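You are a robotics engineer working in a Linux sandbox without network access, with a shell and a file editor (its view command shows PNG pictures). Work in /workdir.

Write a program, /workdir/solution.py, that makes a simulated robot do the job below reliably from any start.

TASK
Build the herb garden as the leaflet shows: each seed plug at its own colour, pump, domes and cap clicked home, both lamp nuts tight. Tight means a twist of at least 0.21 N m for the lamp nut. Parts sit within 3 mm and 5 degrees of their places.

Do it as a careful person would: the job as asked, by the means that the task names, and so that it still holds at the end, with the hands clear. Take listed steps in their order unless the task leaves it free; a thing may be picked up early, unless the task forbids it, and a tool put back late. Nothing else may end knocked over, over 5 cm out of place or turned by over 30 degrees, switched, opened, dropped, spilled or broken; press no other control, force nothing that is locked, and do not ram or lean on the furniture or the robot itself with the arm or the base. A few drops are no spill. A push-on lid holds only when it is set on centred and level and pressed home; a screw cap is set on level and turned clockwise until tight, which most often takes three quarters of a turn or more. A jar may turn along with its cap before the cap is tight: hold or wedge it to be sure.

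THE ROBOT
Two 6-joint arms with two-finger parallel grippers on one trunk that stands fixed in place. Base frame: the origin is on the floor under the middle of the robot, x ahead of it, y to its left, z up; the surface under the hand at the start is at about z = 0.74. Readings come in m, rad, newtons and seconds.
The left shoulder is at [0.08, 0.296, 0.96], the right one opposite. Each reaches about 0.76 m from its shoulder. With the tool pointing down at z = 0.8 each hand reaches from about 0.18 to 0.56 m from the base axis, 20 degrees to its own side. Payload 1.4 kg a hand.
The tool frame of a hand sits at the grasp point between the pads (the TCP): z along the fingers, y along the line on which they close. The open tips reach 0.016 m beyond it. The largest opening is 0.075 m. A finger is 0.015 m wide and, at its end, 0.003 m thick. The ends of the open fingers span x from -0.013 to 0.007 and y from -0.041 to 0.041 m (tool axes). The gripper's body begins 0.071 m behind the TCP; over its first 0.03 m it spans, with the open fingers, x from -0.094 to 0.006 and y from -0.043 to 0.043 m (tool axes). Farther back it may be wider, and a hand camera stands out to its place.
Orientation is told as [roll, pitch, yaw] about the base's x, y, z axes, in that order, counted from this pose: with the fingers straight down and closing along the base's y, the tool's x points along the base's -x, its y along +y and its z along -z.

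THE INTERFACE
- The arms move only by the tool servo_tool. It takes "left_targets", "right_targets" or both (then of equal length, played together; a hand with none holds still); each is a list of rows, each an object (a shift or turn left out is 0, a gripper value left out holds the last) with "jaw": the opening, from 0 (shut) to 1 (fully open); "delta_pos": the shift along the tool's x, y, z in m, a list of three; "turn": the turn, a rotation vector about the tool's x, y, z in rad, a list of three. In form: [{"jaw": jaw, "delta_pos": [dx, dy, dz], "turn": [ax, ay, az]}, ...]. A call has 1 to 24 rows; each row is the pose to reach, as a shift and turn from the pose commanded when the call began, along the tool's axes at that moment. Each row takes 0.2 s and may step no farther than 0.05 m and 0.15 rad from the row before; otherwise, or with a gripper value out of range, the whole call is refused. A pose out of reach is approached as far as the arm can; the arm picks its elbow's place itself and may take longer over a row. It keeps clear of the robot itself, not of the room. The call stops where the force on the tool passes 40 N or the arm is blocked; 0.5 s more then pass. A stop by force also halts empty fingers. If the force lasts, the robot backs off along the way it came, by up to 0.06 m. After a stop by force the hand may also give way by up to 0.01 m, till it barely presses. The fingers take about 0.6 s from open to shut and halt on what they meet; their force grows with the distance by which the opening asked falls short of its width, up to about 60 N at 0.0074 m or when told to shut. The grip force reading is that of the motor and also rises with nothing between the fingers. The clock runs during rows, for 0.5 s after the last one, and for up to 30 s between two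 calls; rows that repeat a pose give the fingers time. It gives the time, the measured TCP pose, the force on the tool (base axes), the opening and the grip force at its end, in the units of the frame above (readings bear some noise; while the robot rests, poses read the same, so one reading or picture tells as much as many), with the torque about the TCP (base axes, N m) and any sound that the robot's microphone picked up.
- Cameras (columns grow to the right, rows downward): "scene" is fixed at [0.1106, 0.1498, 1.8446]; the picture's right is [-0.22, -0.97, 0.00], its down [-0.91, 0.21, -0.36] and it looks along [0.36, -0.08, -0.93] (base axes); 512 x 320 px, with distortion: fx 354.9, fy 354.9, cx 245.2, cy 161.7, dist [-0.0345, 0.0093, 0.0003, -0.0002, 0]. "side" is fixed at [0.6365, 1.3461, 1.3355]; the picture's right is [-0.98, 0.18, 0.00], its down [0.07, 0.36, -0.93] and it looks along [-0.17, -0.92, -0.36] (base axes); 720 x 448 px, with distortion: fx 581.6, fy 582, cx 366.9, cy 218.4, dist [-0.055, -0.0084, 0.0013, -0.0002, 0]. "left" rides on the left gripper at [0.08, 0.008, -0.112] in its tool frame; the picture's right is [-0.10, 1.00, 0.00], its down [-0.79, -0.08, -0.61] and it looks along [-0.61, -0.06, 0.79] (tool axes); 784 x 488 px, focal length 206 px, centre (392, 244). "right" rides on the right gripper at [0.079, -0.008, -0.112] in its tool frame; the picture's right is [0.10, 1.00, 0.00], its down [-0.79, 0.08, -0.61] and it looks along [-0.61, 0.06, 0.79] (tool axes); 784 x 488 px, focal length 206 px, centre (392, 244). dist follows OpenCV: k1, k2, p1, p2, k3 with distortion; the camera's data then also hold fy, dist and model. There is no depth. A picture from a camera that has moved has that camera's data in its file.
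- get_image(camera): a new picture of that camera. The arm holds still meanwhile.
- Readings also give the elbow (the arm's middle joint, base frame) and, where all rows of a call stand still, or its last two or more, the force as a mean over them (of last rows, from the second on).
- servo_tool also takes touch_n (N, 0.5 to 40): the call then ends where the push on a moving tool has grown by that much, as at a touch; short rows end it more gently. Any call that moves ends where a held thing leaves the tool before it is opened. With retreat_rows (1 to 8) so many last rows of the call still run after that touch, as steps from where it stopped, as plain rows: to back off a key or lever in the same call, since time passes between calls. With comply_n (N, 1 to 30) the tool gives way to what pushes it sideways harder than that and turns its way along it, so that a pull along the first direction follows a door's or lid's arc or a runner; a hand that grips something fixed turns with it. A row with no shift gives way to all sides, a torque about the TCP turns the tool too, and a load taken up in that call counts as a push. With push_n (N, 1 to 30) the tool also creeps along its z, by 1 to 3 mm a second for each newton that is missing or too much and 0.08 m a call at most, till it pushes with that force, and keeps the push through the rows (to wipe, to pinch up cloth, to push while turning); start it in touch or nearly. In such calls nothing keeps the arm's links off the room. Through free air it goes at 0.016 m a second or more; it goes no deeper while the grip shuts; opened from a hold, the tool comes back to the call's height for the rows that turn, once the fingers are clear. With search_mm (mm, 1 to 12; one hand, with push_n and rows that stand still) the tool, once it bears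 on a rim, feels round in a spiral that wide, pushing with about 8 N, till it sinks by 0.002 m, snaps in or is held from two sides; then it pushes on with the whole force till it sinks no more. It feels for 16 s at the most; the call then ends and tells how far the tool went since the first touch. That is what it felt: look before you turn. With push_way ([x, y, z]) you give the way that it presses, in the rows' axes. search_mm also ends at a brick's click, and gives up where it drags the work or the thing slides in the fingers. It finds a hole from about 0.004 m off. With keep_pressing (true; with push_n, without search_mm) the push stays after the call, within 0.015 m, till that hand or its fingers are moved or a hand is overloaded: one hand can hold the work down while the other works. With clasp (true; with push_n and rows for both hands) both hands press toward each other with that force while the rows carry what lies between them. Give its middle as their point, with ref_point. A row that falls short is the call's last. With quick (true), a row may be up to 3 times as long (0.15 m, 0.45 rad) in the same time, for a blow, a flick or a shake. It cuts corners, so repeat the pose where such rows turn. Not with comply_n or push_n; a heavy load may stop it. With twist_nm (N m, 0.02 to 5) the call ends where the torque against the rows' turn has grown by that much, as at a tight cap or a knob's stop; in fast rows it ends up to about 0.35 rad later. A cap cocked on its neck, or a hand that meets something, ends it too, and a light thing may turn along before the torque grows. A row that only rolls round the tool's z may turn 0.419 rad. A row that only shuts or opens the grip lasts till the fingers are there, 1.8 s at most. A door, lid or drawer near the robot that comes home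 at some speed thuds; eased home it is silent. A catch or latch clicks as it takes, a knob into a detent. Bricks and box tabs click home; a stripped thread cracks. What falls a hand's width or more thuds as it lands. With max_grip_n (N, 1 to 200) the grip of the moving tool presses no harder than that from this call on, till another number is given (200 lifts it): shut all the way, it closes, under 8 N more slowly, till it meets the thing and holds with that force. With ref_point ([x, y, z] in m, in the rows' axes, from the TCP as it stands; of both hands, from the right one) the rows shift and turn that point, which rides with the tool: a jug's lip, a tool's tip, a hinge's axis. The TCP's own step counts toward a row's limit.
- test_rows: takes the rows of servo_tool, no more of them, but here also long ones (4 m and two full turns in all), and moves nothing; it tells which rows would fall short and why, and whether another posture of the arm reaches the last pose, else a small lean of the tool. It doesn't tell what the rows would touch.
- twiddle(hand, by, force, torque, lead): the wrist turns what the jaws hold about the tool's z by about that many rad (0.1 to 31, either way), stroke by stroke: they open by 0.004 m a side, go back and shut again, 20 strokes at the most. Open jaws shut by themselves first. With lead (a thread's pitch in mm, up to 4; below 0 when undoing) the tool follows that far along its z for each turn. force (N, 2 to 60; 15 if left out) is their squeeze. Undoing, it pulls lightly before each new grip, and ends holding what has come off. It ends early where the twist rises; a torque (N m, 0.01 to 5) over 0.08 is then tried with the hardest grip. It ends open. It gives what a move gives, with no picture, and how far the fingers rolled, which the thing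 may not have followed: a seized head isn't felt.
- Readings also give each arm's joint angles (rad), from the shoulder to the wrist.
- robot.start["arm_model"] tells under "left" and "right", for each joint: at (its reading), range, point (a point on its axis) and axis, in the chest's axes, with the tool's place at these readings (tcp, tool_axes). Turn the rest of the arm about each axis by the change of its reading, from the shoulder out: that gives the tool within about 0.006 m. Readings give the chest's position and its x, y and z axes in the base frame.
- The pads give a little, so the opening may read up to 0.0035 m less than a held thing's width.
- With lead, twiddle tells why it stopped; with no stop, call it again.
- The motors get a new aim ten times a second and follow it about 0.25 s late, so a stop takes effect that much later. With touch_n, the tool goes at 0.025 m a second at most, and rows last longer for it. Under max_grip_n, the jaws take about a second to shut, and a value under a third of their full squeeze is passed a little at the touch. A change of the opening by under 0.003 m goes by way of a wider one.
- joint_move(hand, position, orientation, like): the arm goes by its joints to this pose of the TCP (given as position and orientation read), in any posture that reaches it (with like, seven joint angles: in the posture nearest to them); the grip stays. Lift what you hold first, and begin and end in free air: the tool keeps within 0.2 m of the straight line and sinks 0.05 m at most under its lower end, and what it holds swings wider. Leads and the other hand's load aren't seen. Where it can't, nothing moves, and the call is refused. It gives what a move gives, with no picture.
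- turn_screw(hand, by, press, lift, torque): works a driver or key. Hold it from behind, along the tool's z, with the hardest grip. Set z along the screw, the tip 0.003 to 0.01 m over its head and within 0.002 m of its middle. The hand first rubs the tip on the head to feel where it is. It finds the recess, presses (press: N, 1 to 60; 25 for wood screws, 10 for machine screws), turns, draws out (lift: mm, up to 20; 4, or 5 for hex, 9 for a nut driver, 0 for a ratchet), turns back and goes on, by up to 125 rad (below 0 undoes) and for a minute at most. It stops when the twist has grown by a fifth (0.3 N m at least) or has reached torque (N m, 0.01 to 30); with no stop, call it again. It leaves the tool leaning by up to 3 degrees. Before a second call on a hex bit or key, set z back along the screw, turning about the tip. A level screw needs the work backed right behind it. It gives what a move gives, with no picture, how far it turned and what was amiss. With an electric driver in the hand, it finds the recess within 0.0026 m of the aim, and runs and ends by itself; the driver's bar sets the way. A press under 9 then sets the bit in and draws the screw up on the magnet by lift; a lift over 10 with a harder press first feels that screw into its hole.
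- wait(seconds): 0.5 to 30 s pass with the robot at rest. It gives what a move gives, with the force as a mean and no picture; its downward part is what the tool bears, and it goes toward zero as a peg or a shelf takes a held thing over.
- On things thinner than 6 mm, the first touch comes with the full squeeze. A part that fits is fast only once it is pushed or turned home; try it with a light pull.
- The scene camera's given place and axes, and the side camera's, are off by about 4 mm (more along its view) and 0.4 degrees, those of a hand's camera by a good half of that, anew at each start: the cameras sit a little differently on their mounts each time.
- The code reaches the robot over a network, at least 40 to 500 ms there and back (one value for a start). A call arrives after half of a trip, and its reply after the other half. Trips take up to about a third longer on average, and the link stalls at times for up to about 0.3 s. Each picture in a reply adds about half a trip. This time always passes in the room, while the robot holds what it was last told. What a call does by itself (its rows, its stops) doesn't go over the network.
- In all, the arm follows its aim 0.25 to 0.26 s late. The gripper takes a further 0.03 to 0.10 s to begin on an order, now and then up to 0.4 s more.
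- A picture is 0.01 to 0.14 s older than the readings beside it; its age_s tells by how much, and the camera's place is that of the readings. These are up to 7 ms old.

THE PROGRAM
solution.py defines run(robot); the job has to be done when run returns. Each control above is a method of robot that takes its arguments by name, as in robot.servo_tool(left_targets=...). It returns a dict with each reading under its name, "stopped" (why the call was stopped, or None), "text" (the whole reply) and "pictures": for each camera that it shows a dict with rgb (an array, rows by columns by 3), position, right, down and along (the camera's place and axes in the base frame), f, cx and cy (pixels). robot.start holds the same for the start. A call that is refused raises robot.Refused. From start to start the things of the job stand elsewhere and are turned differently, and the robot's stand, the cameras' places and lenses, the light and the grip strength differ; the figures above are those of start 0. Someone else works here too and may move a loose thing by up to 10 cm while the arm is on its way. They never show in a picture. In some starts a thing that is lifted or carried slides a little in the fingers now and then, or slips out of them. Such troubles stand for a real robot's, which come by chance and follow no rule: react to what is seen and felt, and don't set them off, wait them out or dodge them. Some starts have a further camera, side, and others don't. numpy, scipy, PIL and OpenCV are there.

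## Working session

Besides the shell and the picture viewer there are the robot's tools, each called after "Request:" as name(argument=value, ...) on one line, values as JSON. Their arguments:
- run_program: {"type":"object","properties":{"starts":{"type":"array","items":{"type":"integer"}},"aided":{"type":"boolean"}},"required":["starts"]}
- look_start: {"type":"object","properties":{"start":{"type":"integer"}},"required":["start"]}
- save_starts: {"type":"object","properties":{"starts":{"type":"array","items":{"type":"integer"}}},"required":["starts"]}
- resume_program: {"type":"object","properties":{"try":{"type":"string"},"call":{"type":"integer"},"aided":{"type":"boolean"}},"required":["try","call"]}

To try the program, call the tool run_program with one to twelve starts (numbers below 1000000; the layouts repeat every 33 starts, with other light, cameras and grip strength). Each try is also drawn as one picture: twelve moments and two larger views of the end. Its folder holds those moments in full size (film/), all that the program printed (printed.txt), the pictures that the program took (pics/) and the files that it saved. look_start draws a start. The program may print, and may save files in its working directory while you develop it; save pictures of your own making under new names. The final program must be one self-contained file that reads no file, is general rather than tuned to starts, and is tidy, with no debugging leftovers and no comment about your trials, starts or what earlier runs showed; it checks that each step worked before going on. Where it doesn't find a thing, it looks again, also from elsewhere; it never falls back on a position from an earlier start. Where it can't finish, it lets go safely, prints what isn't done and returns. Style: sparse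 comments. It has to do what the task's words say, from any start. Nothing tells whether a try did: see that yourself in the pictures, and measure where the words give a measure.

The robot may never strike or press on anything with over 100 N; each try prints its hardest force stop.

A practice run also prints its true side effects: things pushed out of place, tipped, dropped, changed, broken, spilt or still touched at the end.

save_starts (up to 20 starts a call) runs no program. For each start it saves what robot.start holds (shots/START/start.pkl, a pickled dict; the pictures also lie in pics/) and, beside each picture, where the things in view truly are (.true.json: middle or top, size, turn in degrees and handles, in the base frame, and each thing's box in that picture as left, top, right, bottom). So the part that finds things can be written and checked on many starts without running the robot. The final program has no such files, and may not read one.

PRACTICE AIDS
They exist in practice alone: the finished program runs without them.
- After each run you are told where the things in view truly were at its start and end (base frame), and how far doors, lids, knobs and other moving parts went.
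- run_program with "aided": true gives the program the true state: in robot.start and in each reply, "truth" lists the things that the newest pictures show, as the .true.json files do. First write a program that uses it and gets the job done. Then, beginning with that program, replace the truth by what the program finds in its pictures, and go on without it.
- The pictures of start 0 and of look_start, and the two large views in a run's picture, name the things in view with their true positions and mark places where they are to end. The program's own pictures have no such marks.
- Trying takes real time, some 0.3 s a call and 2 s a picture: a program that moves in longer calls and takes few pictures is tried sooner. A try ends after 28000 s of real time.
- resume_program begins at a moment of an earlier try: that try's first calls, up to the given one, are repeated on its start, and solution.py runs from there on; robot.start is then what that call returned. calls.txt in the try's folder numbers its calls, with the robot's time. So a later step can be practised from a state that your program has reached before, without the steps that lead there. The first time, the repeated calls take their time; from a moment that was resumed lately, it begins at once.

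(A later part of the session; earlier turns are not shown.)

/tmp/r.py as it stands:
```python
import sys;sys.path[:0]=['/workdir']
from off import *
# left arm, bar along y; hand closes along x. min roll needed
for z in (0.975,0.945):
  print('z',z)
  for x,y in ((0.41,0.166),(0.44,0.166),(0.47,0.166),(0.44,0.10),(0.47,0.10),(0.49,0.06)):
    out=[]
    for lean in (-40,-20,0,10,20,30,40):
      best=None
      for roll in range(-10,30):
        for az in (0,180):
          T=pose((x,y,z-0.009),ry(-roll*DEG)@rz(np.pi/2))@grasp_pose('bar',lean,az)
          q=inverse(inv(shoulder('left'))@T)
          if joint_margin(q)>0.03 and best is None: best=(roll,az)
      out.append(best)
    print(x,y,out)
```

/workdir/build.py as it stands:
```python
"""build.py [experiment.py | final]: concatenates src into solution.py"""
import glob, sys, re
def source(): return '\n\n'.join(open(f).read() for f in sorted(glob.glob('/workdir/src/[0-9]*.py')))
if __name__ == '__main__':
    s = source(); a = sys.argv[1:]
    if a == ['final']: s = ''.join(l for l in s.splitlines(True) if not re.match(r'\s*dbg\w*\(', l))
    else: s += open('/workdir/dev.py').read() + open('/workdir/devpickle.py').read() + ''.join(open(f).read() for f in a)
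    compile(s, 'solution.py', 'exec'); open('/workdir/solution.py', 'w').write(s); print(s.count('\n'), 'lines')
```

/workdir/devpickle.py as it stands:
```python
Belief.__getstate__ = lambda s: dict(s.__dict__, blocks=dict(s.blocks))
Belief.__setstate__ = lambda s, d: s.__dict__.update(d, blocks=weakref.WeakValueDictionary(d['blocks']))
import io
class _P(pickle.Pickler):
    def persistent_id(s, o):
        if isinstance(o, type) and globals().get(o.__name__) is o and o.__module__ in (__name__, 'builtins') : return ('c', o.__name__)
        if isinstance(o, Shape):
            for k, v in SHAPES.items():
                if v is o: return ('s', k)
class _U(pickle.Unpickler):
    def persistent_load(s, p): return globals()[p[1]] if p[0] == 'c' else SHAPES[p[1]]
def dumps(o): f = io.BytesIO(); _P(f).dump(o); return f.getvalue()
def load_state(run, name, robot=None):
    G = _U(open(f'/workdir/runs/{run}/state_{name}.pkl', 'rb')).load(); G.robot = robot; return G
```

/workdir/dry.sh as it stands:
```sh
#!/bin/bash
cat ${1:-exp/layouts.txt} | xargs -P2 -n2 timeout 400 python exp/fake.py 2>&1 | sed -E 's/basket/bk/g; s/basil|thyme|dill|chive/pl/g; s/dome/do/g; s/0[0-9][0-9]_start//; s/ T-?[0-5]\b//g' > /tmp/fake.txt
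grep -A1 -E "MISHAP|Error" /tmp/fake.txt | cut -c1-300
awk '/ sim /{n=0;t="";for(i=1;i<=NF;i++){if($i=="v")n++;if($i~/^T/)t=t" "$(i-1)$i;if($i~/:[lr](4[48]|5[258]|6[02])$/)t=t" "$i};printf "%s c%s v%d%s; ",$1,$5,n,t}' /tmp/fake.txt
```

```bash
cd /workdir && cat src/07_world.py
```

```text
# ---------------------------------------------------------------- finding things

def tint(rgb):
    total = rgb[..., 0] + rgb[..., 1] + rgb[..., 2] + 20
    return np.log(total), (rgb[..., 0] - rgb[..., 1]) / total, (rgb[..., 1] - rgb[..., 2]) / total


def resemblance(rgb, colour):
    """1 where the colours agree and about 0 for the table's wood."""
    seen, wanted, wood = tint(rgb), tint(np.float32(colour)), tint(np.float32(WOOD))
    hue = (seen[1] - wanted[1]) ** 2 + (seen[2] - wanted[2]) ** 2
    gap = (wood[1] - wanted[1]) ** 2 + (wood[2] - wanted[2]) ** 2
    return np.exp(-hue / np.maximum(0.32 * gap, 0.006) - (seen[0] - wanted[0]) ** 2 / 0.32)


def hollows(view):
    light = tint(np.float32(view.rgb))[0]
    return np.clip(4 * (cv2.blur(light, (31, 31)) - light), 0, 1)


def strangeness(view):
    return 1 - resemblance(view.rgb * view.arm.balance, WOOD)


def glints(view):
    blue = cv2.GaussianBlur(np.log(np.float32(view.rgb[..., 2]) + 20), (0, 0), 1)
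    return np.clip(2 * cv2.morphologyEx(blue, cv2.MORPH_TOPHAT, np.ones((13, 13), np.uint8)), 0, 1)


class Slices:
    """Level maps of the table, each the mean of what the views show at one height."""

    def __init__(self, views, bounds, cell, screens=()):
        self.views, self.corner, self.cell, self.screens = views, bounds[0], cell, screens
        self.size = tuple(int(n) for n in (bounds[1] - bounds[0]) / cell)

    def at(self, height, cue):
        total, count = np.zeros((2, *self.size[::-1]), np.float32)
        for view in self.views:
            C, eye = inv(view.T) @ pose((*self.corner, height)), view.T[:3, 3]
            H = view.lens @ (C[:3, (0, 1, 3)] * (self.cell, self.cell, 1))
            warp = functools.partial(cv2.warpPerspective, M=H, dsize=self.size,
                                     flags=cv2.INTER_LINEAR | cv2.WARP_INVERSE_MAP)
            seen = warp(np.uint8(~view.hidden))
            seen &= np.add.outer(H[2, 1] * np.arange(self.size[1]), H[2, 0] * np.arange(self.size[0])) > -H[2, 2]
            for T, shape in self.screens:
                corners = carry(T, shape.corners)
                if height + 5 * MM < corners[:, 2].max() < eye[2] - 0.02:
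                    stretch = (eye[2] - height) / (eye[2] - np.maximum(corners[:, 2:], height))
                    shadow = (eye[:2] + (corners[:, :2] - eye[:2]) * stretch - self.corner) / self.cell
                    cv2.fillConvexPoly(seen, cv2.convexHull(np.int32(shadow.round())), 0)
            total += seen * (warp(cue(view)) if callable(cue) else resemblance(warp(view.rgb) * view.arm.balance, cue))
            count += seen
        return total / (count + 1)

    def candidates(self, kind, rest, floor):
        """How much a part's marks stand out and at which pose, the likeliest first."""
        shape = SHAPES[kind]
        if kind == 'rack':
            marks = [(0.019, hollows, [Solid(WOOD, pocket) for pocket in shape.solids[0].pockets])]
        elif kind == 'tank':
            marks = [(0.069, WHITE, [Solid(WHITE, shape.solids[0].body)])]
        elif kind == 'stand':
            marks = [(level, glints, shape.solids) for level in (0.157, 0.172)]
        elif kind == 'post':
            marks = [(0.008, strangeness, shape.solids) if tilt_of(rest) > 1 else (0.16, glints, shape.solids)]
        else:
            level = LEVELS[kind] * MM if tilt_of(rest) < 0.1 else carry(rest, shape.centre)[2]
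            marks = [(level, colour, [s for s in shape.solids if s.colour == colour])
                     for colour in dict.fromkeys(s.colour for s in shape.solids)]
        period = SYMMETRY.get(kind, 1) if abs(rest[2, 2]) > 0.99 else 360
        yaws = np.arange(0, period * DEG, 2 * self.cell / shape.radius)
        half = int((shape.radius + 0.015) / self.cell)
        y, x = np.mgrid[-half:half + 1, -half:half + 1] * self.cell
        scores = np.zeros((len(yaws), *self.size[::-1]), np.float32)
        for level, cue, solids in marks:
            points = carry(inv(rest), np.c_[x.ravel(), y.ravel(), np.full(x.size, level)])
            inside = Shape(*solids).distance(points).reshape(x.shape) < 0
            if inside.any():
                gap = self.cell * (cv2.distanceTransform(np.uint8(~inside), cv2.DIST_L2, 5) - 0.5)
                around = (gap > 3 * MM) & (gap < 14 * MM)
                picture = self.at(floor + level, cue)
                kernel = np.float32(inside / inside.sum() - around / around.sum())
                for score, yaw in zip(scores, yaws):
                    turned = cv2.warpAffine(kernel, cv2.getRotationMatrix2D((half, half), -yaw / DEG, 1), kernel.shape)
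                    score += cv2.filter2D(picture, -1, turned)
        best = scores.max(0)
        while best.max() > 0.1:
            row, column = np.unravel_index(best.argmax(), best.shape)
            place = self.corner + np.array([column, row]) * self.cell
            dbg2(kind, place, best.max())
            yield best.max(), pose((*place, floor), rz(yaws[scores[:, row, column].argmax()])) @ rest
            cv2.circle(best, (int(column), int(row)), int(0.022 / self.cell), 0, -1)


LEVELS = {'bar': 15.8, 'deck': 4.6, 'basket': 37, 'dome': 24, 'cap': 15, 'nut': 10, 'pump': 24,
          **dict.fromkeys(HERBS, 54)}


def best_views(views, T, shape, others, number):
    def amount(view):
        return Outline(view, T, shape, view.robot() + others).weight.sum() if view.shows(T, shape) else 0
    return sorted(views, key=amount)[:-number - 1:-1]


def likeness(views, T, shape, others, solids=None):
    """How well the views show a shape's own colours where it would be seen."""
    corners = np.vstack([s.body.corners for s in solids or shape.solids])
    points = carry(T, corners.min(0) + np.ptp(corners, axis=0) * (0.5 + 0.45 * np.tanh(DRAWS[:120, :3])))
    marks = [0]
    for view in views:
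        eye, pixels = view.T[:3, 3], view.pixels(carry(inv(view.T), points))
        _, colour, owner = cast([Posed(T, shape)] + view.robot() + others, eye, unit(points - eye))
        seen = (owner == 0) & view.contains(pixels)
        marks.extend(np.nan_to_num(resemblance(view.colours(pixels[None])[0], colour)[seen], nan=0.8))
    return np.mean(marks)


class Thing(Frame):
    def __init__(self, belief, kind, T, sigma, parent=None):
        super().__init__(belief, T, sigma, parent)
        self.kind, self.shape = kind, SHAPES[kind]

    @property
    def middle(self):
        return carry(self.T, self.shape.centre)

    def denied(self, match, least=SEEN):
        """Whether a view that ought to show it does not."""
        return match.amount > 10 + 1000 * self.shape.radius ** 2 and match.support < least


class World:
    """The things on the table, as far as they are known."""

    def __init__(self, belief, views):
        self.belief = belief
        self.things, self.changed = [], False
        self.lost, self.misgivings, self.expected = set(), [], None
        slices = Slices(views, np.array([(0.1, -0.9), (1.1, 0.9)]), 5 * MM)
        wood = np.argwhere(cv2.medianBlur(slices.at(TABLE, WOOD), 5) > 0.6)[:, ::-1]
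        self.bounds = slices.corner + slices.cell * np.percentile(wood, (0.3, 99.7), axis=0)
        slab = box(*(self.bounds[1] - self.bounds[0]) / MM, -30, -15)
        self.backdrop = Posed(pose((*self.bounds.mean(0), TABLE)), Shape(Solid(WOOD, slab)))

    def all(self, *kinds):
        return [thing for thing in self.things if thing.kind in kinds]

    def the(self, kind):
        if not self.all(kind):
            raise Mishap(f'the {kind} is not to be found')
        return self.all(kind)[0]

    def scene(self, *without):
        return [Posed(thing.T, thing.shape) for thing in self.things if thing not in without] + [self.backdrop]

    def missing(self, kind):
        return max(0, COUNTS.get(kind, 1) - len(self.all(kind)))

    def observe(self, view, thing, least=SEEN):
        match = observe(view, thing.T, thing.jacobian(), thing.shape, self.scene(thing), least)
        if match.surprise > SURPRISING:
            thing.loosen(0.7 * thing.shape.millimetre)
        return match

    def track(self, view, thing):
        """Measures a thing in a view, and seeks it close by if it is not quite where it was."""
        gain = 0.07 if thing.kind == 'post' else 0.14
        match = self.observe(view, thing, 0.95 - gain)
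        if match.support > 0.95 - gain:
            return match
        if thing.parent in self.things:
            self.track(view, thing.parent)
        elif thing.denied(match, 1):
            self.seek(view, thing, max(0.55, match.support + gain))
        return self.observe(view, thing)

    def seek(self, view, thing, least):
        """Shifts a thing, as it can have slid on the table or between the pads, to where a view shows it."""
        held, shape = isinstance(thing.parent, Arm), thing.shape
        others, axes, free = self.scene(thing), pose(thing.middle), 1
        if hanging := held and thing.kind == 'post':
            x, y, _ = thing.parent.T[:3, 1]
            axes, free = pose(thing.parent.T[:3, 3], rz(np.arctan2(-x, y))), np.array([0.6, 0.06, 1, 0.1, 1.3, 0.1])
        sigmas = [doubt(s, min(12, 0.1 * s / shape.radius)) for s in (2, 4)]
        sigmas += [doubt((1, 1, s), 1) if held else doubt((s, s, 0.5), (0.3, 0.3, min(20, 0.06 * s / shape.radius)))
                   for s in (3, 8)]
        A = adjoint(inv(thing.T) @ axes) * free
        found = max((fit([view], thing.T, shape, A * sigma ** 2 @ A.T, others) for sigma in sigmas),
                    key=lambda found: found.support - (1 if held else 12) * abs((found.T - thing.T)[2, 3]))
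        if found.support > least:
            dbg('    sought', thing.kind, '%.2f %.2f' % (least, found.support), difference(thing.T, found.T) / doubt(1, 1))
            step = difference(thing.T, found.T)
            thing.nudge(step)
            sigma = np.minimum(np.repeat(norm(step.reshape(2, 3), axis=1), 3), 3 * shape.millimetre)
            thing.loosen(sigma * free, axes if hanging else None)

    def add(self, kind, T, views):
        shape = SHAPES[kind]
        views = best_views(views, T, shape, self.scene(), 10 if shape.radius > 0.1 else 4)
        sigma, base = np.minimum(doubt(2, (1, 1, 4 * (kind in SYMMETRY))), 1.2 * shape.millimetre), views[0].arm.model.base
        thing = Thing(self.belief, kind, inv(base.T) @ T, sigma, base)
        thing.attach(None)
        for view in views:
            self.observe(view, thing)
        self.things.append(thing)
        return thing

    def floor_under(self, point, *without):
        return max(TABLE, point[2] - cast(self.scene(*without), point, -EZ[None])[0][0])

    def ground(self, thing, floor):
        """Takes in that a part rests on a level floor."""
        T = levelled(thing.kind, thing.T)
        T = raised(T, floor - carry(T, thing.shape.corners)[:, 2].min())
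        for slack in (1, 8)[:1 + (thing.shape.radius > 0.1)]:
            thing.loosen(slack * thing.shape.millimetre * (0, 0, 0.5, 1, 1, 0))
            if thing.pin(T, doubt((FREE, FREE, 0.2), (0.05, 0.05, FREE)), pose(thing.middle)):
                break

    def judge(self, kind, T, views, askew=0.3):
        """Refines a candidate and tells how well it explains the views."""
        shape, others = SHAPES[kind], self.scene()
        views = best_views(views, T, shape, others, 5)
        A = adjoint(inv(T) @ pose(carry(T, shape.centre)))
        turn = (askew, askew, 0.3 / shape.radius * (kind in SYMMETRY or abs(T[2, 2]) < 0.99))
        for shift, slides in ((9, (0, -0.025, 0.025)), (3, [0]))[int(shape.radius < 0.1):]:
            covariance = A * doubt((shift, shift, max(1, askew / 2) if self.things else 6), turn) ** 2 @ A.T
            match = max((fit(views, T @ pose(EX * slide), shape, covariance, others) for slide in slides),
                        key=lambda match: match.support)
            T = match.T
        alike = likeness(views, T, shape, others) * (kind not in HERBS or self.herb_at(views, T) == kind)
        dbg2('   ', kind, match.T[:3, 3], 'support %.2f alike %.2f amount %d' % (match.support, alike, match.amount))
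        return match.support * alike * match.amount / (match.amount + 3 + 2500 * shape.radius ** 2), match.T

    def has_room(self, T, shape):
        points = carry(T, shape.centre + 0.7 * (shape.points - shape.centre))
        for thing in self.things:
            local = carry(inv(thing.T), points)
            behind = (local[:, 0] > -0.015) & (np.abs(local[:, 1]) < thing.shape.high[1] + 0.01)
            if (behind if thing.kind == 'leaflet' else thing.shape.distance(local) < 0).mean() > 0.15:
                return False
        return True

    def distrust(self, thing, factor):
        self.misgivings.append((thing.kind, thing.T, factor))

    def trust(self, kind, T):
        """Less than 1 where such a thing was believed to be, but did not prove to be so."""
        return np.prod([factor for other, P, factor in self.misgivings
                        if other == kind and norm((P - T)[:3, 3]) < 0.015 and abs(tilt_of(P) - tilt_of(T)) < 0.5])

    def detect(self, views, kinds, least=0.33, tipped=(), heights=(0,)):
        """Adds the missing things of these kinds that the views show at heights over the table."""
        screens = [Posed(t.T, t.shape) for t in self.all('tank', 'leaflet')]
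        judged = []
        for kind, height in itertools.product(filter(self.missing, kinds), heights):
            if height and kind not in self.lost:
                continue
            shape, wanted = SHAPES[kind], self.missing(kind)
            slices = Slices(views, self.bounds + [[-0.05], [0.03]], (5 if shape.radius > 0.14 else 2.5) * MM, screens * (height == 0))
            for R in [np.eye(3)] + TIPPED.get(kind, []) * (kind in tipped):
                free = (c for c in slices.candidates(kind, resting(kind, R), TABLE + height) if self.has_room(c[1], shape))
                sure = 0
                for contrast, T in itertools.islice(free, wanted + (4 if kind in SMALL else 12)):
                    if shape.radius < 0.1:
                        T = raised(T, self.floor_under(carry(T, shape.centre)) - TABLE - height)
                    score, T = self.judge(kind, T, views)
                    score *= 3 * contrast if kind == 'rack' else self.trust(kind, T)
                    judged.append((score, T, kind, height))
                    sure += score > 0.52
                    if sure == wanted:
                        break
        for score, T, kind, height in sorted(judged, key=lambda entry: -entry[0]):
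            shape = SHAPES[kind]
            if score > least and self.missing(kind) and self.has_room(T, shape):
                if kind == 'tank':
                    T = T @ pose(R=rz(np.pi * (T[0, 1] < 0)))
                    T = T @ pose(R=rz(np.pi * (likeness(views, T, shape, [], shape.solids[-1:]) < 0.2)))
                thing = self.add(kind, T, views)
                self.ground(thing, TABLE + height if shape.radius > 0.1 else self.floor_under(thing.middle, thing))
                dbg('found', kind, T[:3, 3], '%.2f' % score, round(tilt_of(T) / DEG))

    def reconsider(self, thing, views):
        """Tries every way in which a part could lie against close views of it."""
        def merit(entry):
            score, T = entry
            sunk = floor - carry(T, thing.shape.corners)[:, 2].min()
            return score - 30 * max(0, sunk - 3 * MM) + 0.02 * (entry is judged[0]) + 0.03 * T[2, 2]

        kind, middle = thing.kind, thing.middle
        self.things.remove(thing)
        floor = self.floor_under(middle)
        starts = [pose((*middle[:2], floor), rz(yaw * DEG)) @ resting(kind, R) for R in rests(kind)
                  for yaw in range(0, SYMMETRY.get(kind, 1) if abs(R[2, 2]) > 0.99 else 360, 20)]
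        starts += [pose(middle, rz(np.pi)) @ pose(-middle) @ thing.T]
        judged = [self.judge(kind, T, views, 4) for T in [thing.T] + starts]
        for _ in range(2):
            judged += [self.judge(kind, T, views, 10) for score, T in sorted(judged, key=merit)[-3:] if score < 0.55]
        score, T = max(judged, key=merit)
        dbg('reconsidered', kind, 'was %.2f' % judged[0][0], [('%.2f' % s, P[:3, 2].round(1).tolist()) for s, P in sorted(judged, key=merit)[:-7:-1]])
        if score > (0.5 if kind == 'post' else 0.28):
            self.add(kind, T, views)
        else:
            self.distrust(thing, 0.5)

    def herb_at(self, views, T, *without):
        """The herb whose colour the head of a plug shows best."""
        return max(HERBS, key=lambda herb: likeness(views, T, SHAPES[herb], self.scene(*without), SHAPES[herb].solids[1:]))

    def find_leaflet(self, views, spots):
        """The leaflet is the leaning plane that holds most of the spots high over the table."""
        shape = SHAPES['leaflet']
        spots = spots[(np.abs(spots - (0.85, 0, 0.9)) < (0.2, 0.45, 0.07)).all(1)]
        feet = [(spots @ rz(yaw)) - np.outer(spots[:, 2] - TABLE, EX * 150 / 260) for yaw in np.arange(-20, 21) * DEG]
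        k = np.argmin([np.median(np.abs(f[:, 0] - np.median(f[:, 0]))) for f in feet])
        x = np.median(feet[k][:, 0])
        y = np.percentile(feet[k][np.abs(feet[k][:, 0] - x) < 0.01, 1], (1, 99)).mean()
        T = pose(R=rz((k - 20) * DEG)) @ pose((x, y, TABLE))
        match = max((fit(views, T @ pose(EY * y), shape, np.diag(doubt((4, 10, 0), (0, 0, 1)) ** 2), self.scene())
                     for y in (-0.04, -0.02, 0, 0.02, 0.04)), key=lambda match: match.support)
        dbg('leaflet', T[:3, 3], difference(T, match.T), match.support)
        self.things.append(Thing(self.belief, 'leaflet', match.T, 0))

    def survey(self, views, spots=None):
        for kind in ('deck', 'bar', 'tank'):
            self.detect(views, [kind])
        if self.missing('leaflet'):
            self.find_leaflet(views, spots)
        self.detect(views, ['rack'])
        if self.missing('holder'):
            self.detect(views, ['stand'], 0.45)
        for stand in self.all('stand'):
            self.things.remove(stand)
            self.things.append(Thing(self.belief, 'holder', np.eye(4), 0, stand))
            self.things.extend(Thing(self.belief, 'post', pose(at), doubt(0.4, (0.5, 0.5, 2)), stand) for at in STORED)
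        self.detect(views, SMALL, 0.42, self.lost)
        self.detect(views, SMALL, 0.42, {*self.lost, *HERBS})
        self.detect(views, ['post'], 0.5, self.lost)
        self.detect(views, ['deck'], 0.4, heights=[0.069])
        self.detect(views, SMALL, 0.27, {*self.lost, *HERBS}, (0, 0.012, 0.07))
        self.detect(views, [kind for kind in ('post', *SMALL) if kind in self.lost], 0.17, self.lost, (0, 0.012, 0.07))

    def lose(self, thing):
        self.things, self.changed = [other for other in self.things if other is not thing], True
        self.lost.add(thing.kind)

    def review(self, views):
        """Checks that the things are still where they were, and seeks those that are not."""
        for thing in self.all('tank', 'deck', 'bar', 'post', *SMALL):
            if thing.parent not in self.things:
                best = best_views(views, thing.T, thing.shape, self.scene(thing), 3)
                matches = [match for match in (self.track(view, thing) for view in best) if thing.denied(match, 1)]
                gone = matches and np.median([match.support for match in matches]) < SEEN
                doubtful = thing.shape.radius < 0.1 and self.trust(thing.kind, thing.T) < 1
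                if (gone or doubtful) and not any(other.parent is thing for other in self.things):
                    dbg('gone', thing.kind)
                    self.lose(thing)
                elif thing.shape.radius > 0.1 and thing.T[2, 3] < TABLE + 0.01:
                    self.ground(thing, TABLE)
        if self.expected and self.missing(self.expected.kind):
            score, T = self.judge(self.expected.kind, self.expected.T, views)
            dbg('in its seat?', score)
            if score > 0.45:
                self.add(self.expected.kind, T, views)
        self.survey(views)
        self.changed = False
```

```bash
cd /workdir && cat src/09_motion.py src/10_grasps.py
```

```text
# ---------------------------------------------------------------- moving and looking

HOME = (0.45, 0.0, 1.35, 1.45, 0, 0)
SURVEY = [(0.0, 0.12, 1.27, 1.48, 0.0, 0.0), (0.68, 0.47, 1.07, 1.46, -0.28, -0.9), (0.4, 0.7, 0.72, 1.36, -0.12, -0.9),
          (-0.15, 0.7, 0.72, 1.36, -0.22, 0.41), (-0.71, 0.72, 0.73, 1.21, 0.25, -0.4),
          (-0.61, 0.41, 1.23, 1.4, 0.1, 0.9), (0.06, 0.16, 1.54, 1.06, 0.0, 0.0)]
VARIANTS = [(0, 0, 0, 0, 0, 0), (0.12, -0.1, 0.12, -0.1, 0, 0.4), (0.22, 0.04, -0.06, -0.15, 0, -0.4)]
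ROOMY = 0.03


def clearance(balls, things, floor=TABLE):
    """The least gap between each set of balls and the things or the table."""
    points, radii = balls[..., :3].reshape(-1, 3), balls[..., 3].ravel()
    bottoms = points[:, 2] - radii
    gaps = np.minimum(bottoms - floor, ROOMY)
    for thing in things:
        T, shape = thing.T, thing.shape
        corners = carry(T, shape.corners)
        low, high = corners.min(0), corners.max(0)
        near = np.flatnonzero(bottoms < high[2] + ROOMY)
        for k in (1, 0):
            near = near[np.abs(points[near, k] - (low[k] + high[k]) / 2) < (high[k] - low[k]) / 2 + radii[near] + ROOMY]
        if len(near):
            gaps[near] = np.minimum(gaps[near], shape.distance(carry(inv(T), points[near])) - radii[near])
    return gaps.reshape(balls.shape[:-1]).min(-1)


def arm_balls(arm, q, width):
    T, points, _ = linkage(q + arm.model.offset.value)
    balls = hand_balls(round(width, 3))
    centres = np.vstack([carry(T, balls[:, :3]), np.linspace(points[3], points[2], 7)])
    return np.c_[carry(arm.model.base.T, centres), np.r_[balls[:, 3], 0.05, [0.04] * 6]]


def shape_balls(T, shape):
    return np.c_[carry(T, shape.points), np.zeros(len(shape.points))]


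class Mover(Body):
    """Moves the arms clear of the things and keeps track of these."""

    world = None

    def tour(self, variant=0):
        """Pictures from all over the table; each variant looks from somewhere else."""
        views, twist = [], np.array(VARIANTS[variant])
        tops = [carry(t.T, t.shape.corners)[:, 2].max() for t in self.world.all('post')] if self.world else []
        height = 0.07 * (max(tops, default=0) > TABLE + 0.19)
        for stops in zip(SURVEY, SURVEY[:1] + SURVEY[-2:0:-1] + SURVEY[-1:]):
            goals = {arm: lifted(arm.mirrored(q + twist), height) for arm, q in zip(self.arms, stops)}
            self.follow({arm: sweep(arm.q, q) for arm, q in goals.items()})
            views.extend(self.picture(arm) for arm in self.arms)
        return views

    def survey(self):
        """Calibrates the arms and finds the things."""
        views = self.tour()
        for arm in self.arms:
            own = [view for view in views if view.arm is arm]
            balance_colours(own)
            calibrate_mount(own)
        spots = calibrate(self.belief, views)
        self.world = World(self.belief, views)
        self.world.survey(views, spots)
        if any(map(self.world.missing, KINDS)):
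            self.world.survey(views + self.tour(1), spots)

    def resurvey(self, *wanted):
        """Finds out what has moved, and looks from elsewhere too while a wanted thing is missing."""
        self.withdraw(self.arms)
        views = []
        for variant in range(len(VARIANTS)):
            del views[:-2 * len(SURVEY)]
            views += self.tour(variant)
            self.world.review(views)
            dbg_tour(self, views)
            if not any(map(self.world.missing, wanted)):
                break

    def obstacles(self, *without):
        return [thing for thing in self.world.things if thing not in without] if self.world else []

    def gaps(self, arm, way, width):
        balls = np.array([arm_balls(arm, q, width) for q in way])
        if arm.held:
            load = [shape_balls(arm.predict(q) @ arm.held.local, arm.held.shape) for q in way]
            balls = np.concatenate([balls, load], axis=1)
        travel = np.r_[0, np.cumsum(norm(np.diff(balls[..., :3], axis=0), axis=2).mean(1))]
        trunk = [min(5 * arm.trunk_gap(q) + 0.02, ROOMY) for q in way]
        return np.minimum(clearance(balls, self.obstacles(arm.held)), trunk), travel

    def route(self, arm, goal, width):
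        """The lowest way to a posture that keeps clear of everything."""
        def escapes(q):
            for inward, rise in itertools.product((0, 0.05, 0.1), (0, 0.04, 0.09, 0.15, 0.22)):
                yield rise + 8 * inward, [q] + [lifted(q, 0.01, inward)] * (inward > 0) + [lifted(q, rise, inward)] * (rise > 0)

        tried = []
        for (_, out), (_, back) in sorted(itertools.product(escapes(arm.q), escapes(goal)), key=lambda p: p[0][0] + p[1][0]):
            way = sweep(*out, *back[::-1])
            fine = [arm.q] + [q for a, b in zip([arm.q] + way, way) for q in ((a + b) / 2, b)]
            gaps, travel = self.gaps(arm, fine, max(width, arm.width))
            needed = np.minimum(gaps[0] + 0.15 * travel, gaps[-1] + 0.15 * (travel[-1] - travel)) - MM
            tried.append(((gaps - np.minimum(needed, 0.025)).min(), gaps.min() - min(gaps[0], gaps[-1], 0.008), way))
            slack, _, way = max(tried, key=lambda entry: entry[0])
            if slack >= -0.004 * (len(tried) // 25):
                dbg_route(slack, len(tried))
                return way
            if len(tried) == 74:
                break
        slack, loss, way = max(tried, key=lambda entry: entry[0] + entry[1])
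        dbg_route(slack, 99)
        if loss < -4 * MM:
            raise Mishap('there is no free way for the arm')
        return way

    def follow(self, ways, width=None, **options):
        aims = {arm: arm.lead(way) for arm, way in ways.items()}
        rest = max(settling([arm.q] + way) for arm, way in ways.items())
        if not self.play({arm: way + way[-1:] * rest for arm, way in aims.items()}, width, **options):
            raise Mishap('a move was stopped')

    def withdraw(self, arms):
        ways = {arm: self.route(arm, arm.mirrored(HOME), 0) for arm in arms
                if np.abs(arm.q - arm.mirrored(HOME)).max() > 0.1}
        if ways:
            self.follow(ways)

    def go(self, goals, width=None):
        """Moves arms to postures; an arm with no goal gets out of the way first."""
        self.withdraw([arm for arm in self.arms if arm not in goals])
        self.follow({arm: self.route(arm, q, width or 0) for arm, q in goals.items()}, width)

    def glide(self, goals, step=0.012, **options):
        """Moves hands straight to poses."""
        self.follow({arm: arm.line(T, step) for arm, T in goals.items()}, **options)

    def rise(self, arms, height):
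        """Lifts hands straight up, or as nearly so as they can."""
        ways = {}
        for arm in arms:
            try:
                ways[arm] = arm.line(raised(arm.T, height))
            except Mishap:
                ways[arm] = [lifted(arm.q, share * height) for share in (0.25, 0.5, 0.75, 1)]
        self.follow(ways)

    def jaws(self, arms, width):
        """Sets the opening of grippers on slack arms."""
        self.play({arm: [arm.q] * 2 for arm in arms}, width)

    def shut(self, arms, force):
        """Closes grippers on slack arms till they squeeze; the lighter the squeeze, the longer that takes."""
        ways = {arm: [arm.q] * (2 + int(100 / force)) for arm in arms}
        for _ in range(4):
            self.play(ways, 0, max_grip_n=force)
            if min(arm.squeeze for arm in arms) > 0.5 * force:
                break

    def trim(self, goals, points, turning):
        """Takes out small level errors at a point of each hand with the wrist, which sticks least."""
        rows, ways = {}, {}
        for arm, T in goals.items():
            now, point, count = arm.T, carry(inv(arm.T), points[arm]), 2 + turning
            miss = np.r_[(carry(T, point) - carry(now, point))[:2], rotvec(T[:3, :3] @ now[:3, :3].T)[2]]
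            step = np.zeros(6)
            step[3:3 + count] = np.linalg.solve(levers(arm.posture.angles, point)[[0, 1, 5][:count], 3:3 + count],
                                                miss[:count])
            way = ways[arm] = np.sign(step) * (np.abs(step) > 0.0015)
            slack, friction = arm.q + np.clip(arm.aim - arm.q, -0.002, 0.002) * (way == 0), arm.friction(arm.q, way)
            run_up, aim = slack - friction - 0.012 * way, slack + step + friction
            rows[arm] = [run_up, run_up, aim - 0.01 * way, aim, aim]
            dbg_trim(arm, step)
        if not self.play(rows):
            raise Mishap('a move was stopped')
        for arm, way in ways.items():
            arm.learn(way)

    def glance(self, arm, *without):
        """Takes a picture and corrects the belief by the nearest things in it."""
        view, world = self.picture(arm), self.world
        eye = view.T[:3, 3]
        marks = [t for t in self.obstacles(*without) if t.kind != 'leaflet' and view.shows(t.T, t.shape)]
        for mark in sorted(marks, key=lambda t: norm(t.middle - eye) - t.shape.radius)[:4]:
            match = world.observe(view, mark)
            dbg_mark(mark, match)
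            world.changed |= mark.kind in SMALL and not mark.parent and match.amount > 30 and 0 < match.support < 0.3
        return view

    def look(self, arm, *things):
        """Tells how well each thing shows in a new picture."""
        view = self.glance(arm, *things)
        matches = [self.world.track(view, thing) for thing in things]
        dbg_view(self, view, things, matches)
        return matches
# ---------------------------------------------------------------- choosing grasps

Grip = namedtuple('Grip', 'widths tips force')
Hold = namedtuple('Hold', 'cost arm lean azimuth width G')


def all_round(width):
    return dict.fromkeys(range(0, 360, 15), width)


# A part's width (mm) at each turn of the hand about it, the height of the fingertips on it, and the squeeze.
GRIPS = {'basket': Grip(all_round(33), 41.5, 20), 'dome': Grip(all_round(39.8), 12, 45),
         'cap': Grip(all_round(35.6), 4.5, 50), 'nut': Grip(all_round(31.5), 3.5, 25),
         'deck': Grip(all_round(26.6), 8, 50), 'pump': Grip({0: 31.7, 90: 39.7, 180: 31.7, 270: 39.7}, 11, 55),
         'post': Grip(dict.fromkeys((0, 90, 180, 270), 15.8), 122, 50), 'bar': Grip({0: 48, 180: 48}, 3, 30),
         'tank': Grip({90: 37, 270: 37}, 55, 35), **dict.fromkeys(HERBS, Grip(all_round(24), 48.5, 20))}
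LEANS = (0, 10, 20, 30, 40, 50, 57)
STEEP_LEANS = (-45, -38, 63, 70)
SPARE = 0.014
PAD = np.array([0.5, 0, 10]) * MM


@functools.lru_cache(maxsize=None)
def grasp_pose(kind, lean, azimuth):
    """The hand's pose in a part's axes."""
    tips = max(6.1 * np.sin(lean * DEG), -4.2 * np.sin(lean * DEG)) + 6 * max(np.cos(lean * DEG), 0)
    return pose(EZ * (GRIPS[kind].tips + tips) * MM, rz(azimuth * DEG) @ ry(-lean * DEG) @ DOWN) @ pose(-PAD)


def makeshifts(thing):
    """Poorer grips, each with its flaw and width: high up with the very fingertips, or on the ends of a lying part."""
    kind, shape, T = thing.kind, thing.shape, thing.T
    widths, tips, _ = GRIPS[kind]
    if tilt_of(T) < 0.5:
        widths = widths if kind in SYMMETRY else dict.fromkeys(range(0, 360, 5), widths[0])
        higher = np.clip(shape.high[2] - (tips + 10.5) * MM, 0, 0.011)
        for (azimuth, width), short in itertools.product(widths.items(), (0, 4, 8, 12)):
            shift = pose(EZ * higher - rz(azimuth * DEG)[:, 0] * short * MM)
            grips = [shift @ grasp_pose(kind, lean, azimuth) for lean in (10, 25, 44, 48, 52, 55, 58, 60, 62, 70)]
            yield 0.015 * short ** 2, width * MM, grips
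        return
    yaw = np.arctan2(T[1, 2], T[0, 2]) if tilt_of(T) < 2.6 else yaw_of(T)
    for turn, rise, slide in itertools.product(range(0, 360, 90), (0, 3, 6), (0, -0.5, 0.5)):
        frame = pose(thing.middle + rise * MM * EZ + slide * shape.centre[2] * T[:3, 2], rz(yaw + turn * DEG))
        x, y, _ = carry(inv(frame) @ T, shape.points).T
        y = y[np.abs(x) < np.abs(x).min() + 8 * MM]
        if np.ptp(y) < OPEN - SPARE and abs(y.min() + y.max()) < 4 * MM:
            grips = [inv(T) @ frame @ pose(R=ry(-lean * DEG) @ DOWN) @ pose(-PAD) for lean in LEANS]
            yield 0.5 * rise + abs(slide), np.ptp(y), grips


def hover_height(kind):
    return max(0.03, SHAPES[kind].high[2] - GRIPS[kind].tips * MM + 0.012)


def awkwardness(q, T, gap, room):
    lean = 180 - tilt_of(T) / DEG
    return (abs(lean - 10) / 15 + (q[5] / 1.2) ** 2 + 2 * abs(q[4]) + 6 * max(0, 0.9 - q[2])
            + 6 * max(0, 0.2 - joint_margin(q)) + 500 * max(0, 0.008 - gap) + 150 * max(0, 0.02 - room))


def matching(kind, picks, puts):
    """The cheapest pair of holds that are one and the same grip on a part."""
    period = SYMMETRY.get(kind, 1)
    cheapest = {(hold.arm, hold.lean, hold.azimuth % period): hold for hold in reversed(puts)}
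    pairs = [(pick, cheapest.get((pick.arm, pick.lean, pick.azimuth % period))) for pick in picks]
    return min(((pick.cost + put.cost, pick, put) for pick, put in pairs if put), key=lambda p: p[0], default=None)


class Planner(Mover):
    """Decides how to hold a part, and where to set it down between two grips."""

    def rate(self, arm, poses, width, rise, things, margin=0.07):
        """The cost of each pose of the hand; infinite where it can't come down there from above."""
        costs, usable = np.full(len(poses), np.inf), []
        for k, T in enumerate(poses):
            above = arm.reach(raised(T, rise), margin)
            q = None if above is None else arm.reach(T, margin)
            if q is not None:
                usable.append((k, above, arm_balls(arm, q, width)))
        if usable:
            balls = np.array([entry[2] for entry in usable])
            body = np.hstack([balls[:, balls[0, :, 3] > 0] + (0, 0, height, 0) for height in (0.02, 0.06)])
            for (k, above, _), gap, room in zip(usable, clearance(balls, things, TABLE - MM), clearance(body, things, 0)):
                if gap > 1.5 * MM:
                    shunned = sum(np.exp(-(norm(above - q) / 0.4) ** 2) for q in arm.troubles)
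                    cramped = poses[k][0, 3] < 0.33 and max(0, 0.012 - arm.trunk_gap(arm.reach(poses[k], 0)))
                    costs[k] = awkwardness(above, poses[k], gap, room) + 2 * shunned + 200 * cramped
        return costs

    def holds(self, thing, T, leans=LEANS, arms=None, at=(0, 0, 0), rise=0, without=()):
        """The ways to hold a part that lies at this pose, the best first."""
        kind, found = thing.kind, []
        widths, things = GRIPS[kind].widths, self.obstacles(thing, *without)
        for arm, width in itertools.product(arms or self.arms, set(widths.values())):
            grips = [(lean, azimuth, pose(at) @ grasp_pose(kind, lean, azimuth))
                     for lean in leans for azimuth in widths if widths[azimuth] == width]
            grips = [grip for grip in grips if abs(T[2] @ grip[2][:, 1]) < 0.3 and T[2] @ grip[2][:, 2] < -0.3]
            costs = self.rate(arm, [T @ G for _, _, G in grips], width * MM + SPARE, max(rise, hover_height(kind)), things)
            found += [Hold(cost + 10 * abs(T[2] @ G[:, 1]), arm, lean, azimuth, width * MM, G)
                      for cost, (lean, azimuth, G) in zip(costs, grips) if cost < np.inf]
        return sorted(found, key=lambda hold: hold.cost)

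    def any_holds(self, thing, T):
        return self.holds(thing, T, LEANS + STEEP_LEANS + tuple(range(80, 315, 10) if tilt_of(T) > 0.5 else ()))

    def inspect(self, thing):
        """Finds out how a small part lies, from close by and from several sides."""
        poses = [pose(thing.middle + 0.05 * EZ) @ grasp_pose('nut', lean, azimuth)
                 for lean in (10, 25, 40, 55) for azimuth in range(0, 360, 20)]
        arm, costs = min(((arm, self.rate(arm, poses, OPEN, 0, self.obstacles())) for arm in self.arms),
                         key=lambda entry: np.sort(entry[1])[:8].clip(max=20).sum())
        views = []
        while len(views) < 3 and costs.min() < np.inf:
            T = poses[costs.argmin()]
            costs[[other[:3, 1] @ T[:3, 1] > 0.6 for other in poses]] = np.inf
            self.go({arm: arm.solve(T)}, OPEN)
            views.append(self.glance(arm, thing))
        if views:
            self.world.reconsider(thing, views)

    def spots(self, thing, arms, reserved, handy=0.37):
        """Free places for a part, the handiest first."""
        world = self.world
        if thing.kind == 'deck':
            yield carry(world.the('tank').T, EZ * SHAPES['tank'].high[2])
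            return
        low, high = world.bounds
        places = np.array(list(itertools.product(*map(np.arange, low + 0.04, high - 0.04, (0.01, 0.01)), [TABLE])))
        for bar in world.all('bar'):
            if thing.kind not in ('nut', 'post') and not bar.parent:
                places = np.vstack([places, carry(bar.T, np.linspace((-0.12, 0, 0.0158), (0.12, 0, 0.0158), 25))])
        room = np.full(len(places), 1.0)
        for other in self.obstacles(thing) + reserved:
            outside = np.abs(carry(inv(other.T), places) - other.shape.centre) - (other.shape.high - other.shape.centre)
            level = np.maximum(outside, 0) * norm(other.T[:2, :3], axis=0)
            room = np.minimum(room, norm(level, axis=1) + (other.shape is SHAPES['bar']) * (places[:, 2] > TABLE + 0.01))
        cost = 2 * norm(places - thing.middle, axis=1) + 50 * np.maximum(0, 0.065 - room)
        for arm in arms:
            cost += 10 * np.maximum(0, np.abs(norm(places[:, :2] - shoulder(arm.side)[:2, 3], axis=1) - handy) - 0.07)
        cost[room < 0.032] = np.inf
        while cost.min() < np.inf:
            place = places[cost.argmin()]
            cost[norm(places - place, axis=1) < 0.04] = np.inf
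            yield place

    def stretch(self, thing, reserved):
        """A makeshift hold on a part that is all but out of reach or hemmed in, and a handier pose for it."""
        kind, things, holds = thing.kind, self.obstacles(thing), []
        for arm, (flaw, width, grips) in itertools.product(self.arms, makeshifts(thing)):
            costs = self.rate(arm, [thing.T @ G for G in grips], width + SPARE, hover_height(kind), things, 0.002)
            holds += [Hold(cost + flaw, arm, None, None, width, G) for cost, G in zip(costs, grips) if cost < np.inf]
        R = levelled(kind, thing.T)[:3, :3]
        for hold in sorted(holds, key=lambda hold: hold.cost)[:1]:
            for place in itertools.islice(self.spots(thing, [hold.arm], reserved, 0.5), 25):
                poses = [pose(place) @ resting(kind, rz(yaw * DEG) @ R) for yaw in range(-60, 61, 10)]
                costs = self.rate(hold.arm, [T @ hold.G for T in poses], hold.width + SPARE, 0.03, things)
                if costs.min() < np.inf and self.any_holds(thing, poses[costs.argmin()]):
                    dbg('stretch', hold.G[:3, 3], hold.arm.solve(thing.T @ hold.G))
                    return hold, poses[costs.argmin()]
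        self.world.distrust(thing, 0.9)
        raise Mishap(f'the {kind} cannot be gripped where it is')

    def plan(self, thing, puts, reserved=None):
        """The hold with which to pick a part up, and where to set it down unless it can go straight to a put."""
        kind, picks = thing.kind, self.any_holds(thing, thing.T)
        if not picks:
            return self.stretch(thing, reserved or [])
        direct = matching(kind, picks, puts)
        if direct and not reserved:
            return direct[1], None
        arms, options = {hold.arm for hold in picks[:1] + puts[:1]}, []
        halfway = TIPPED.get(kind, []) if tilt_of(thing.T) > 2.4 else [thing.T[:3, :3]] * int(tilt_of(thing.T) > 1)
        for place in itertools.islice(self.spots(thing, arms, reserved or []), 25):
            onward = puts
            for R in [np.eye(3)] + halfway:
                period = SYMMETRY.get(kind, 1) if R[2, 2] > 0.9 else 360
                for yaw in range(0, period, 30):
                    T = pose(place) @ resting(kind, rz(yaw * DEG) @ R)
                    there = self.any_holds(thing, T)
                    first, second = matching(kind, picks, there), matching(kind, there, onward or there)
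                    if first and second:
                        options.append((first[0] + second[0] + 0.3 * len(options), first[1], T))
                if options:
                    break
                onward = there
            if len(options) >= 3:
                break
        if not options:
            raise Mishap(f'there is no place to set the {kind} down')
        return min(options, key=lambda option: option[0])[1:]
```

```bash
cd /workdir && python build.py && cat /tmp/l.txt; time timeout 550 ./dry.sh /tmp/l.txt
```

```text
2673 lines
024_start108
024_start116
025_start124
024_start114
024_start106
013_start8
024_start111
124 c12 v8; 114 c18 v9; 108 c14 v7 do:r20T-7; 116 c18 v10 vT-7 do:r40T-8; 111 c13 v7; 106 c14 v9 nut:l20T-6; 8 c19 v9; 
real	1m3.994s
user	1m48.515s
sys	0m0.481s
```

```bash
cd /workdir && (timeout 570 ./dry.sh > /tmp/dry.out 2>&1; cat /tmp/dry.out); ls exp; grep -n "SAVED" runs/034_start283/dbg.txt | tail -8
```

```text
MISHAP the do cannot be gripped where it is ['build:403', 'build:392', 'fit:338', 'plan:168', 'stretch:162']
127 sim 580 cpu 10 [0.485 0.07 ] [10, 20] pump:l10 v cap:l10 v nut:r20 v nut:l10 v pump:l10 deck:l10 bk:l30 bk:l10 bk:l20 bk:l30 pl:r50 pl:r40 pl:r30 pl:r20 do:r10 v do:l10 do:r20 T-8 v do:l10 do:r20
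10 c14 v8; 4 c13 v6; 0 c19 v10; 1 c14 v8; 21 c16 v7; 3 c22 v10 vT-6 vT-8 pl:r70T-6; 8 c19 v9; 35 c15 v9; 71 c15 v6 deck:l10T-6; 72 c13 v8; 106 c15 v9 nut:l20T-6; 108 c14 v7 do:r20T-7; 110 c15 v6; 111 c13 v7; 112 c18 v9; 113 c15 v9; 114 c18 v9; 115 c16 v7; 116 c18 v10 vT-7 do:r40T-8; 117 c15 v8; 118 c13 v6; 119 c16 v7; 121 c15 v9; 122 c14 v8 do:r10T-6; 123 c16 v10 vT-6 do:r10T-9; 124 c12 v8; 125 c18 v9; 126 c19 v10 nut:l20T-6 T-6T-17; 127 c10 v6 do:r20T-8; 128 c12 v6 vT-7; 129 c14 v6; 130 c20 v7 deck:l10T-6; 131 c12 v8; 178 c17 v9; a3.py
a5.py
ab.py
ab2.py
base0.py
base1.py
bench.py
cache.py
cols.py
common.py
det.py
dims0.py
dims1.py
dims2.py
dims3.py
e1.py
e2.py
e3.py
e4.py
e5.py
e6.py
fake.py
fitfinger.py
fitk.py
fitk2.py
lag.py
lag2.py
layouts.txt
manh.py
n1.py
n2.py
ortho.py
r.py
refit.py
rep.py
rv.py
sfm.py
slips.py
smoke.py
sup.py
surveys.txt
sv.py
top.py
trims.py
430:[406 626s] SAVED chive dome
464:[438 673s] SAVED cap
505:[479 740s] SAVED post 1
530:[504 781s] SAVED post 2
775:[685 1006s] SAVED lamp bar
804:[716 1056s] SAVED nut 1
835:[746 1101s] SAVED nut 2
985:[936 1395s] SAVED nuts tight
```

```bash
cd /workdir && cat exp/r.py; cat build.py; cat dev.py | head -120
```

```text
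def main(robot):
    G = load_state('019_start4', 'pump1', robot)
    for a in G.arms: a.command = a.aim
    G.build()
"""build.py [experiment.py | final]: concatenates src into solution.py"""
import glob, sys, re
def source(): return '\n\n'.join(open(f).read() for f in sorted(glob.glob('/workdir/src/[0-9]*.py')))
if __name__ == '__main__':
    s = source(); a = sys.argv[1:]
    if a == ['final']: s = ''.join(l for l in s.splitlines(True) if not re.match(r'\s*dbg\w*\(', l))
    else: s += open('/workdir/dev.py').read() + open('/workdir/devpickle.py').read() + ''.join(open(f).read() for f in a)
    compile(s, 'solution.py', 'exec'); open('/workdir/solution.py', 'w').write(s); print(s.count('\n'), 'lines')


# ---- development harness
import pickle, time, sys, traceback
np.set_printoptions(precision=3, suppress=True, linewidth=170)
class Recorder:
    def __init__(s, robot):
        s._r = robot; s.start = robot.start; s.Refused = robot.Refused; s._f = open('log.pkl', 'wb'); s.n = 0; s.t = 0
        s._put('start', {}, robot.start)
    def _put(s, name, kw, r):
        r = dict(r); r['pictures'] = {k: {a: b for a, b in v.items() if a != 'rgb'} for k, v in (r.get('pictures') or {}).items()}
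        s.t = r.get('time_s', s.t)
        pickle.dump((name, kw, r), s._f); s._f.flush()
    def __getattr__(s, name):
        f = getattr(s._r, name)
        def call(**kw):
            if s.t > _CAP: raise RuntimeError('sim time cap')
            r = f(**kw); s.n += 1; s._put(name, kw, r); return r
        return call
_REC = None
_CAP = 2600
_DBG = None
def dbg(*a):
    global _DBG
    if _DBG is None: _DBG = open('dbg.txt', 'w')
    print('[%d %.0fs]' % (_REC.n, _REC.t) if _REC else '', *a, file=_DBG, flush=True)
def dbg2(*a): pass
def dbg_reply(r):
    extra = [l for l in r['text'].splitlines() if not l.startswith(('time_s', 'left_', 'right_', 'chest', 'left joints', 'right joints', 'stops so far'))]
    if extra: dbg('    >>', ' | '.join(extra)[:300])
def dbg_route(slack, n):
    if slack < 0 or n > 25: dbg("tight route", slack, n)
def dbg_trim(arm, step): pass
_MARKS = []
def dbg_mark(mark, match): _MARKS.append((mark, match))
def dbg_view(G, view, things, matches):
    marks, matches = [m[0] for m in _MARKS[-4:]], [m[1] for m in _MARKS[-4:]] + matches; _MARKS.clear()
    dbg('    look', view.arm.side[0], *['%s %.2f/%d/%d' % (t.kind.upper() if t in things else t.kind[:4], m.support, m.amount, m.surprise) for t, m in zip(marks + list(things), matches)])
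    pickle.dump((_REC.n, view.arm.side, view.T, view.posture.T, view.arm.width, view.arm.balance, [(t.kind, t.T, t in things) for t in G.world.things]), _VIEWS); _VIEWS.flush()
def dbg_tour(G, views): dbg('TOUR missing', [k for k in KINDS if G.world.missing(k)])
def dbg_save(G, name):
    robot, G.robot = G.robot, None
    open(f'state_{name}.pkl', 'wb').write(dumps(G)); G.robot = robot; dbg('SAVED', name)
_run = globals().get('run')
def run(robot):
    global _REC, _VIEWS
    _VIEWS = open('views.pkl', 'wb')
    _REC = Recorder(robot)
    try: (globals().get('main') or _run)(_REC)
    except Exception: dbg(traceback.format_exc()); print(traceback.format_exc()[-150:])
    dbg('cpu', time.process_time())
```

```bash
cd /workdir && python build.py
```

```text
2673 lines
```

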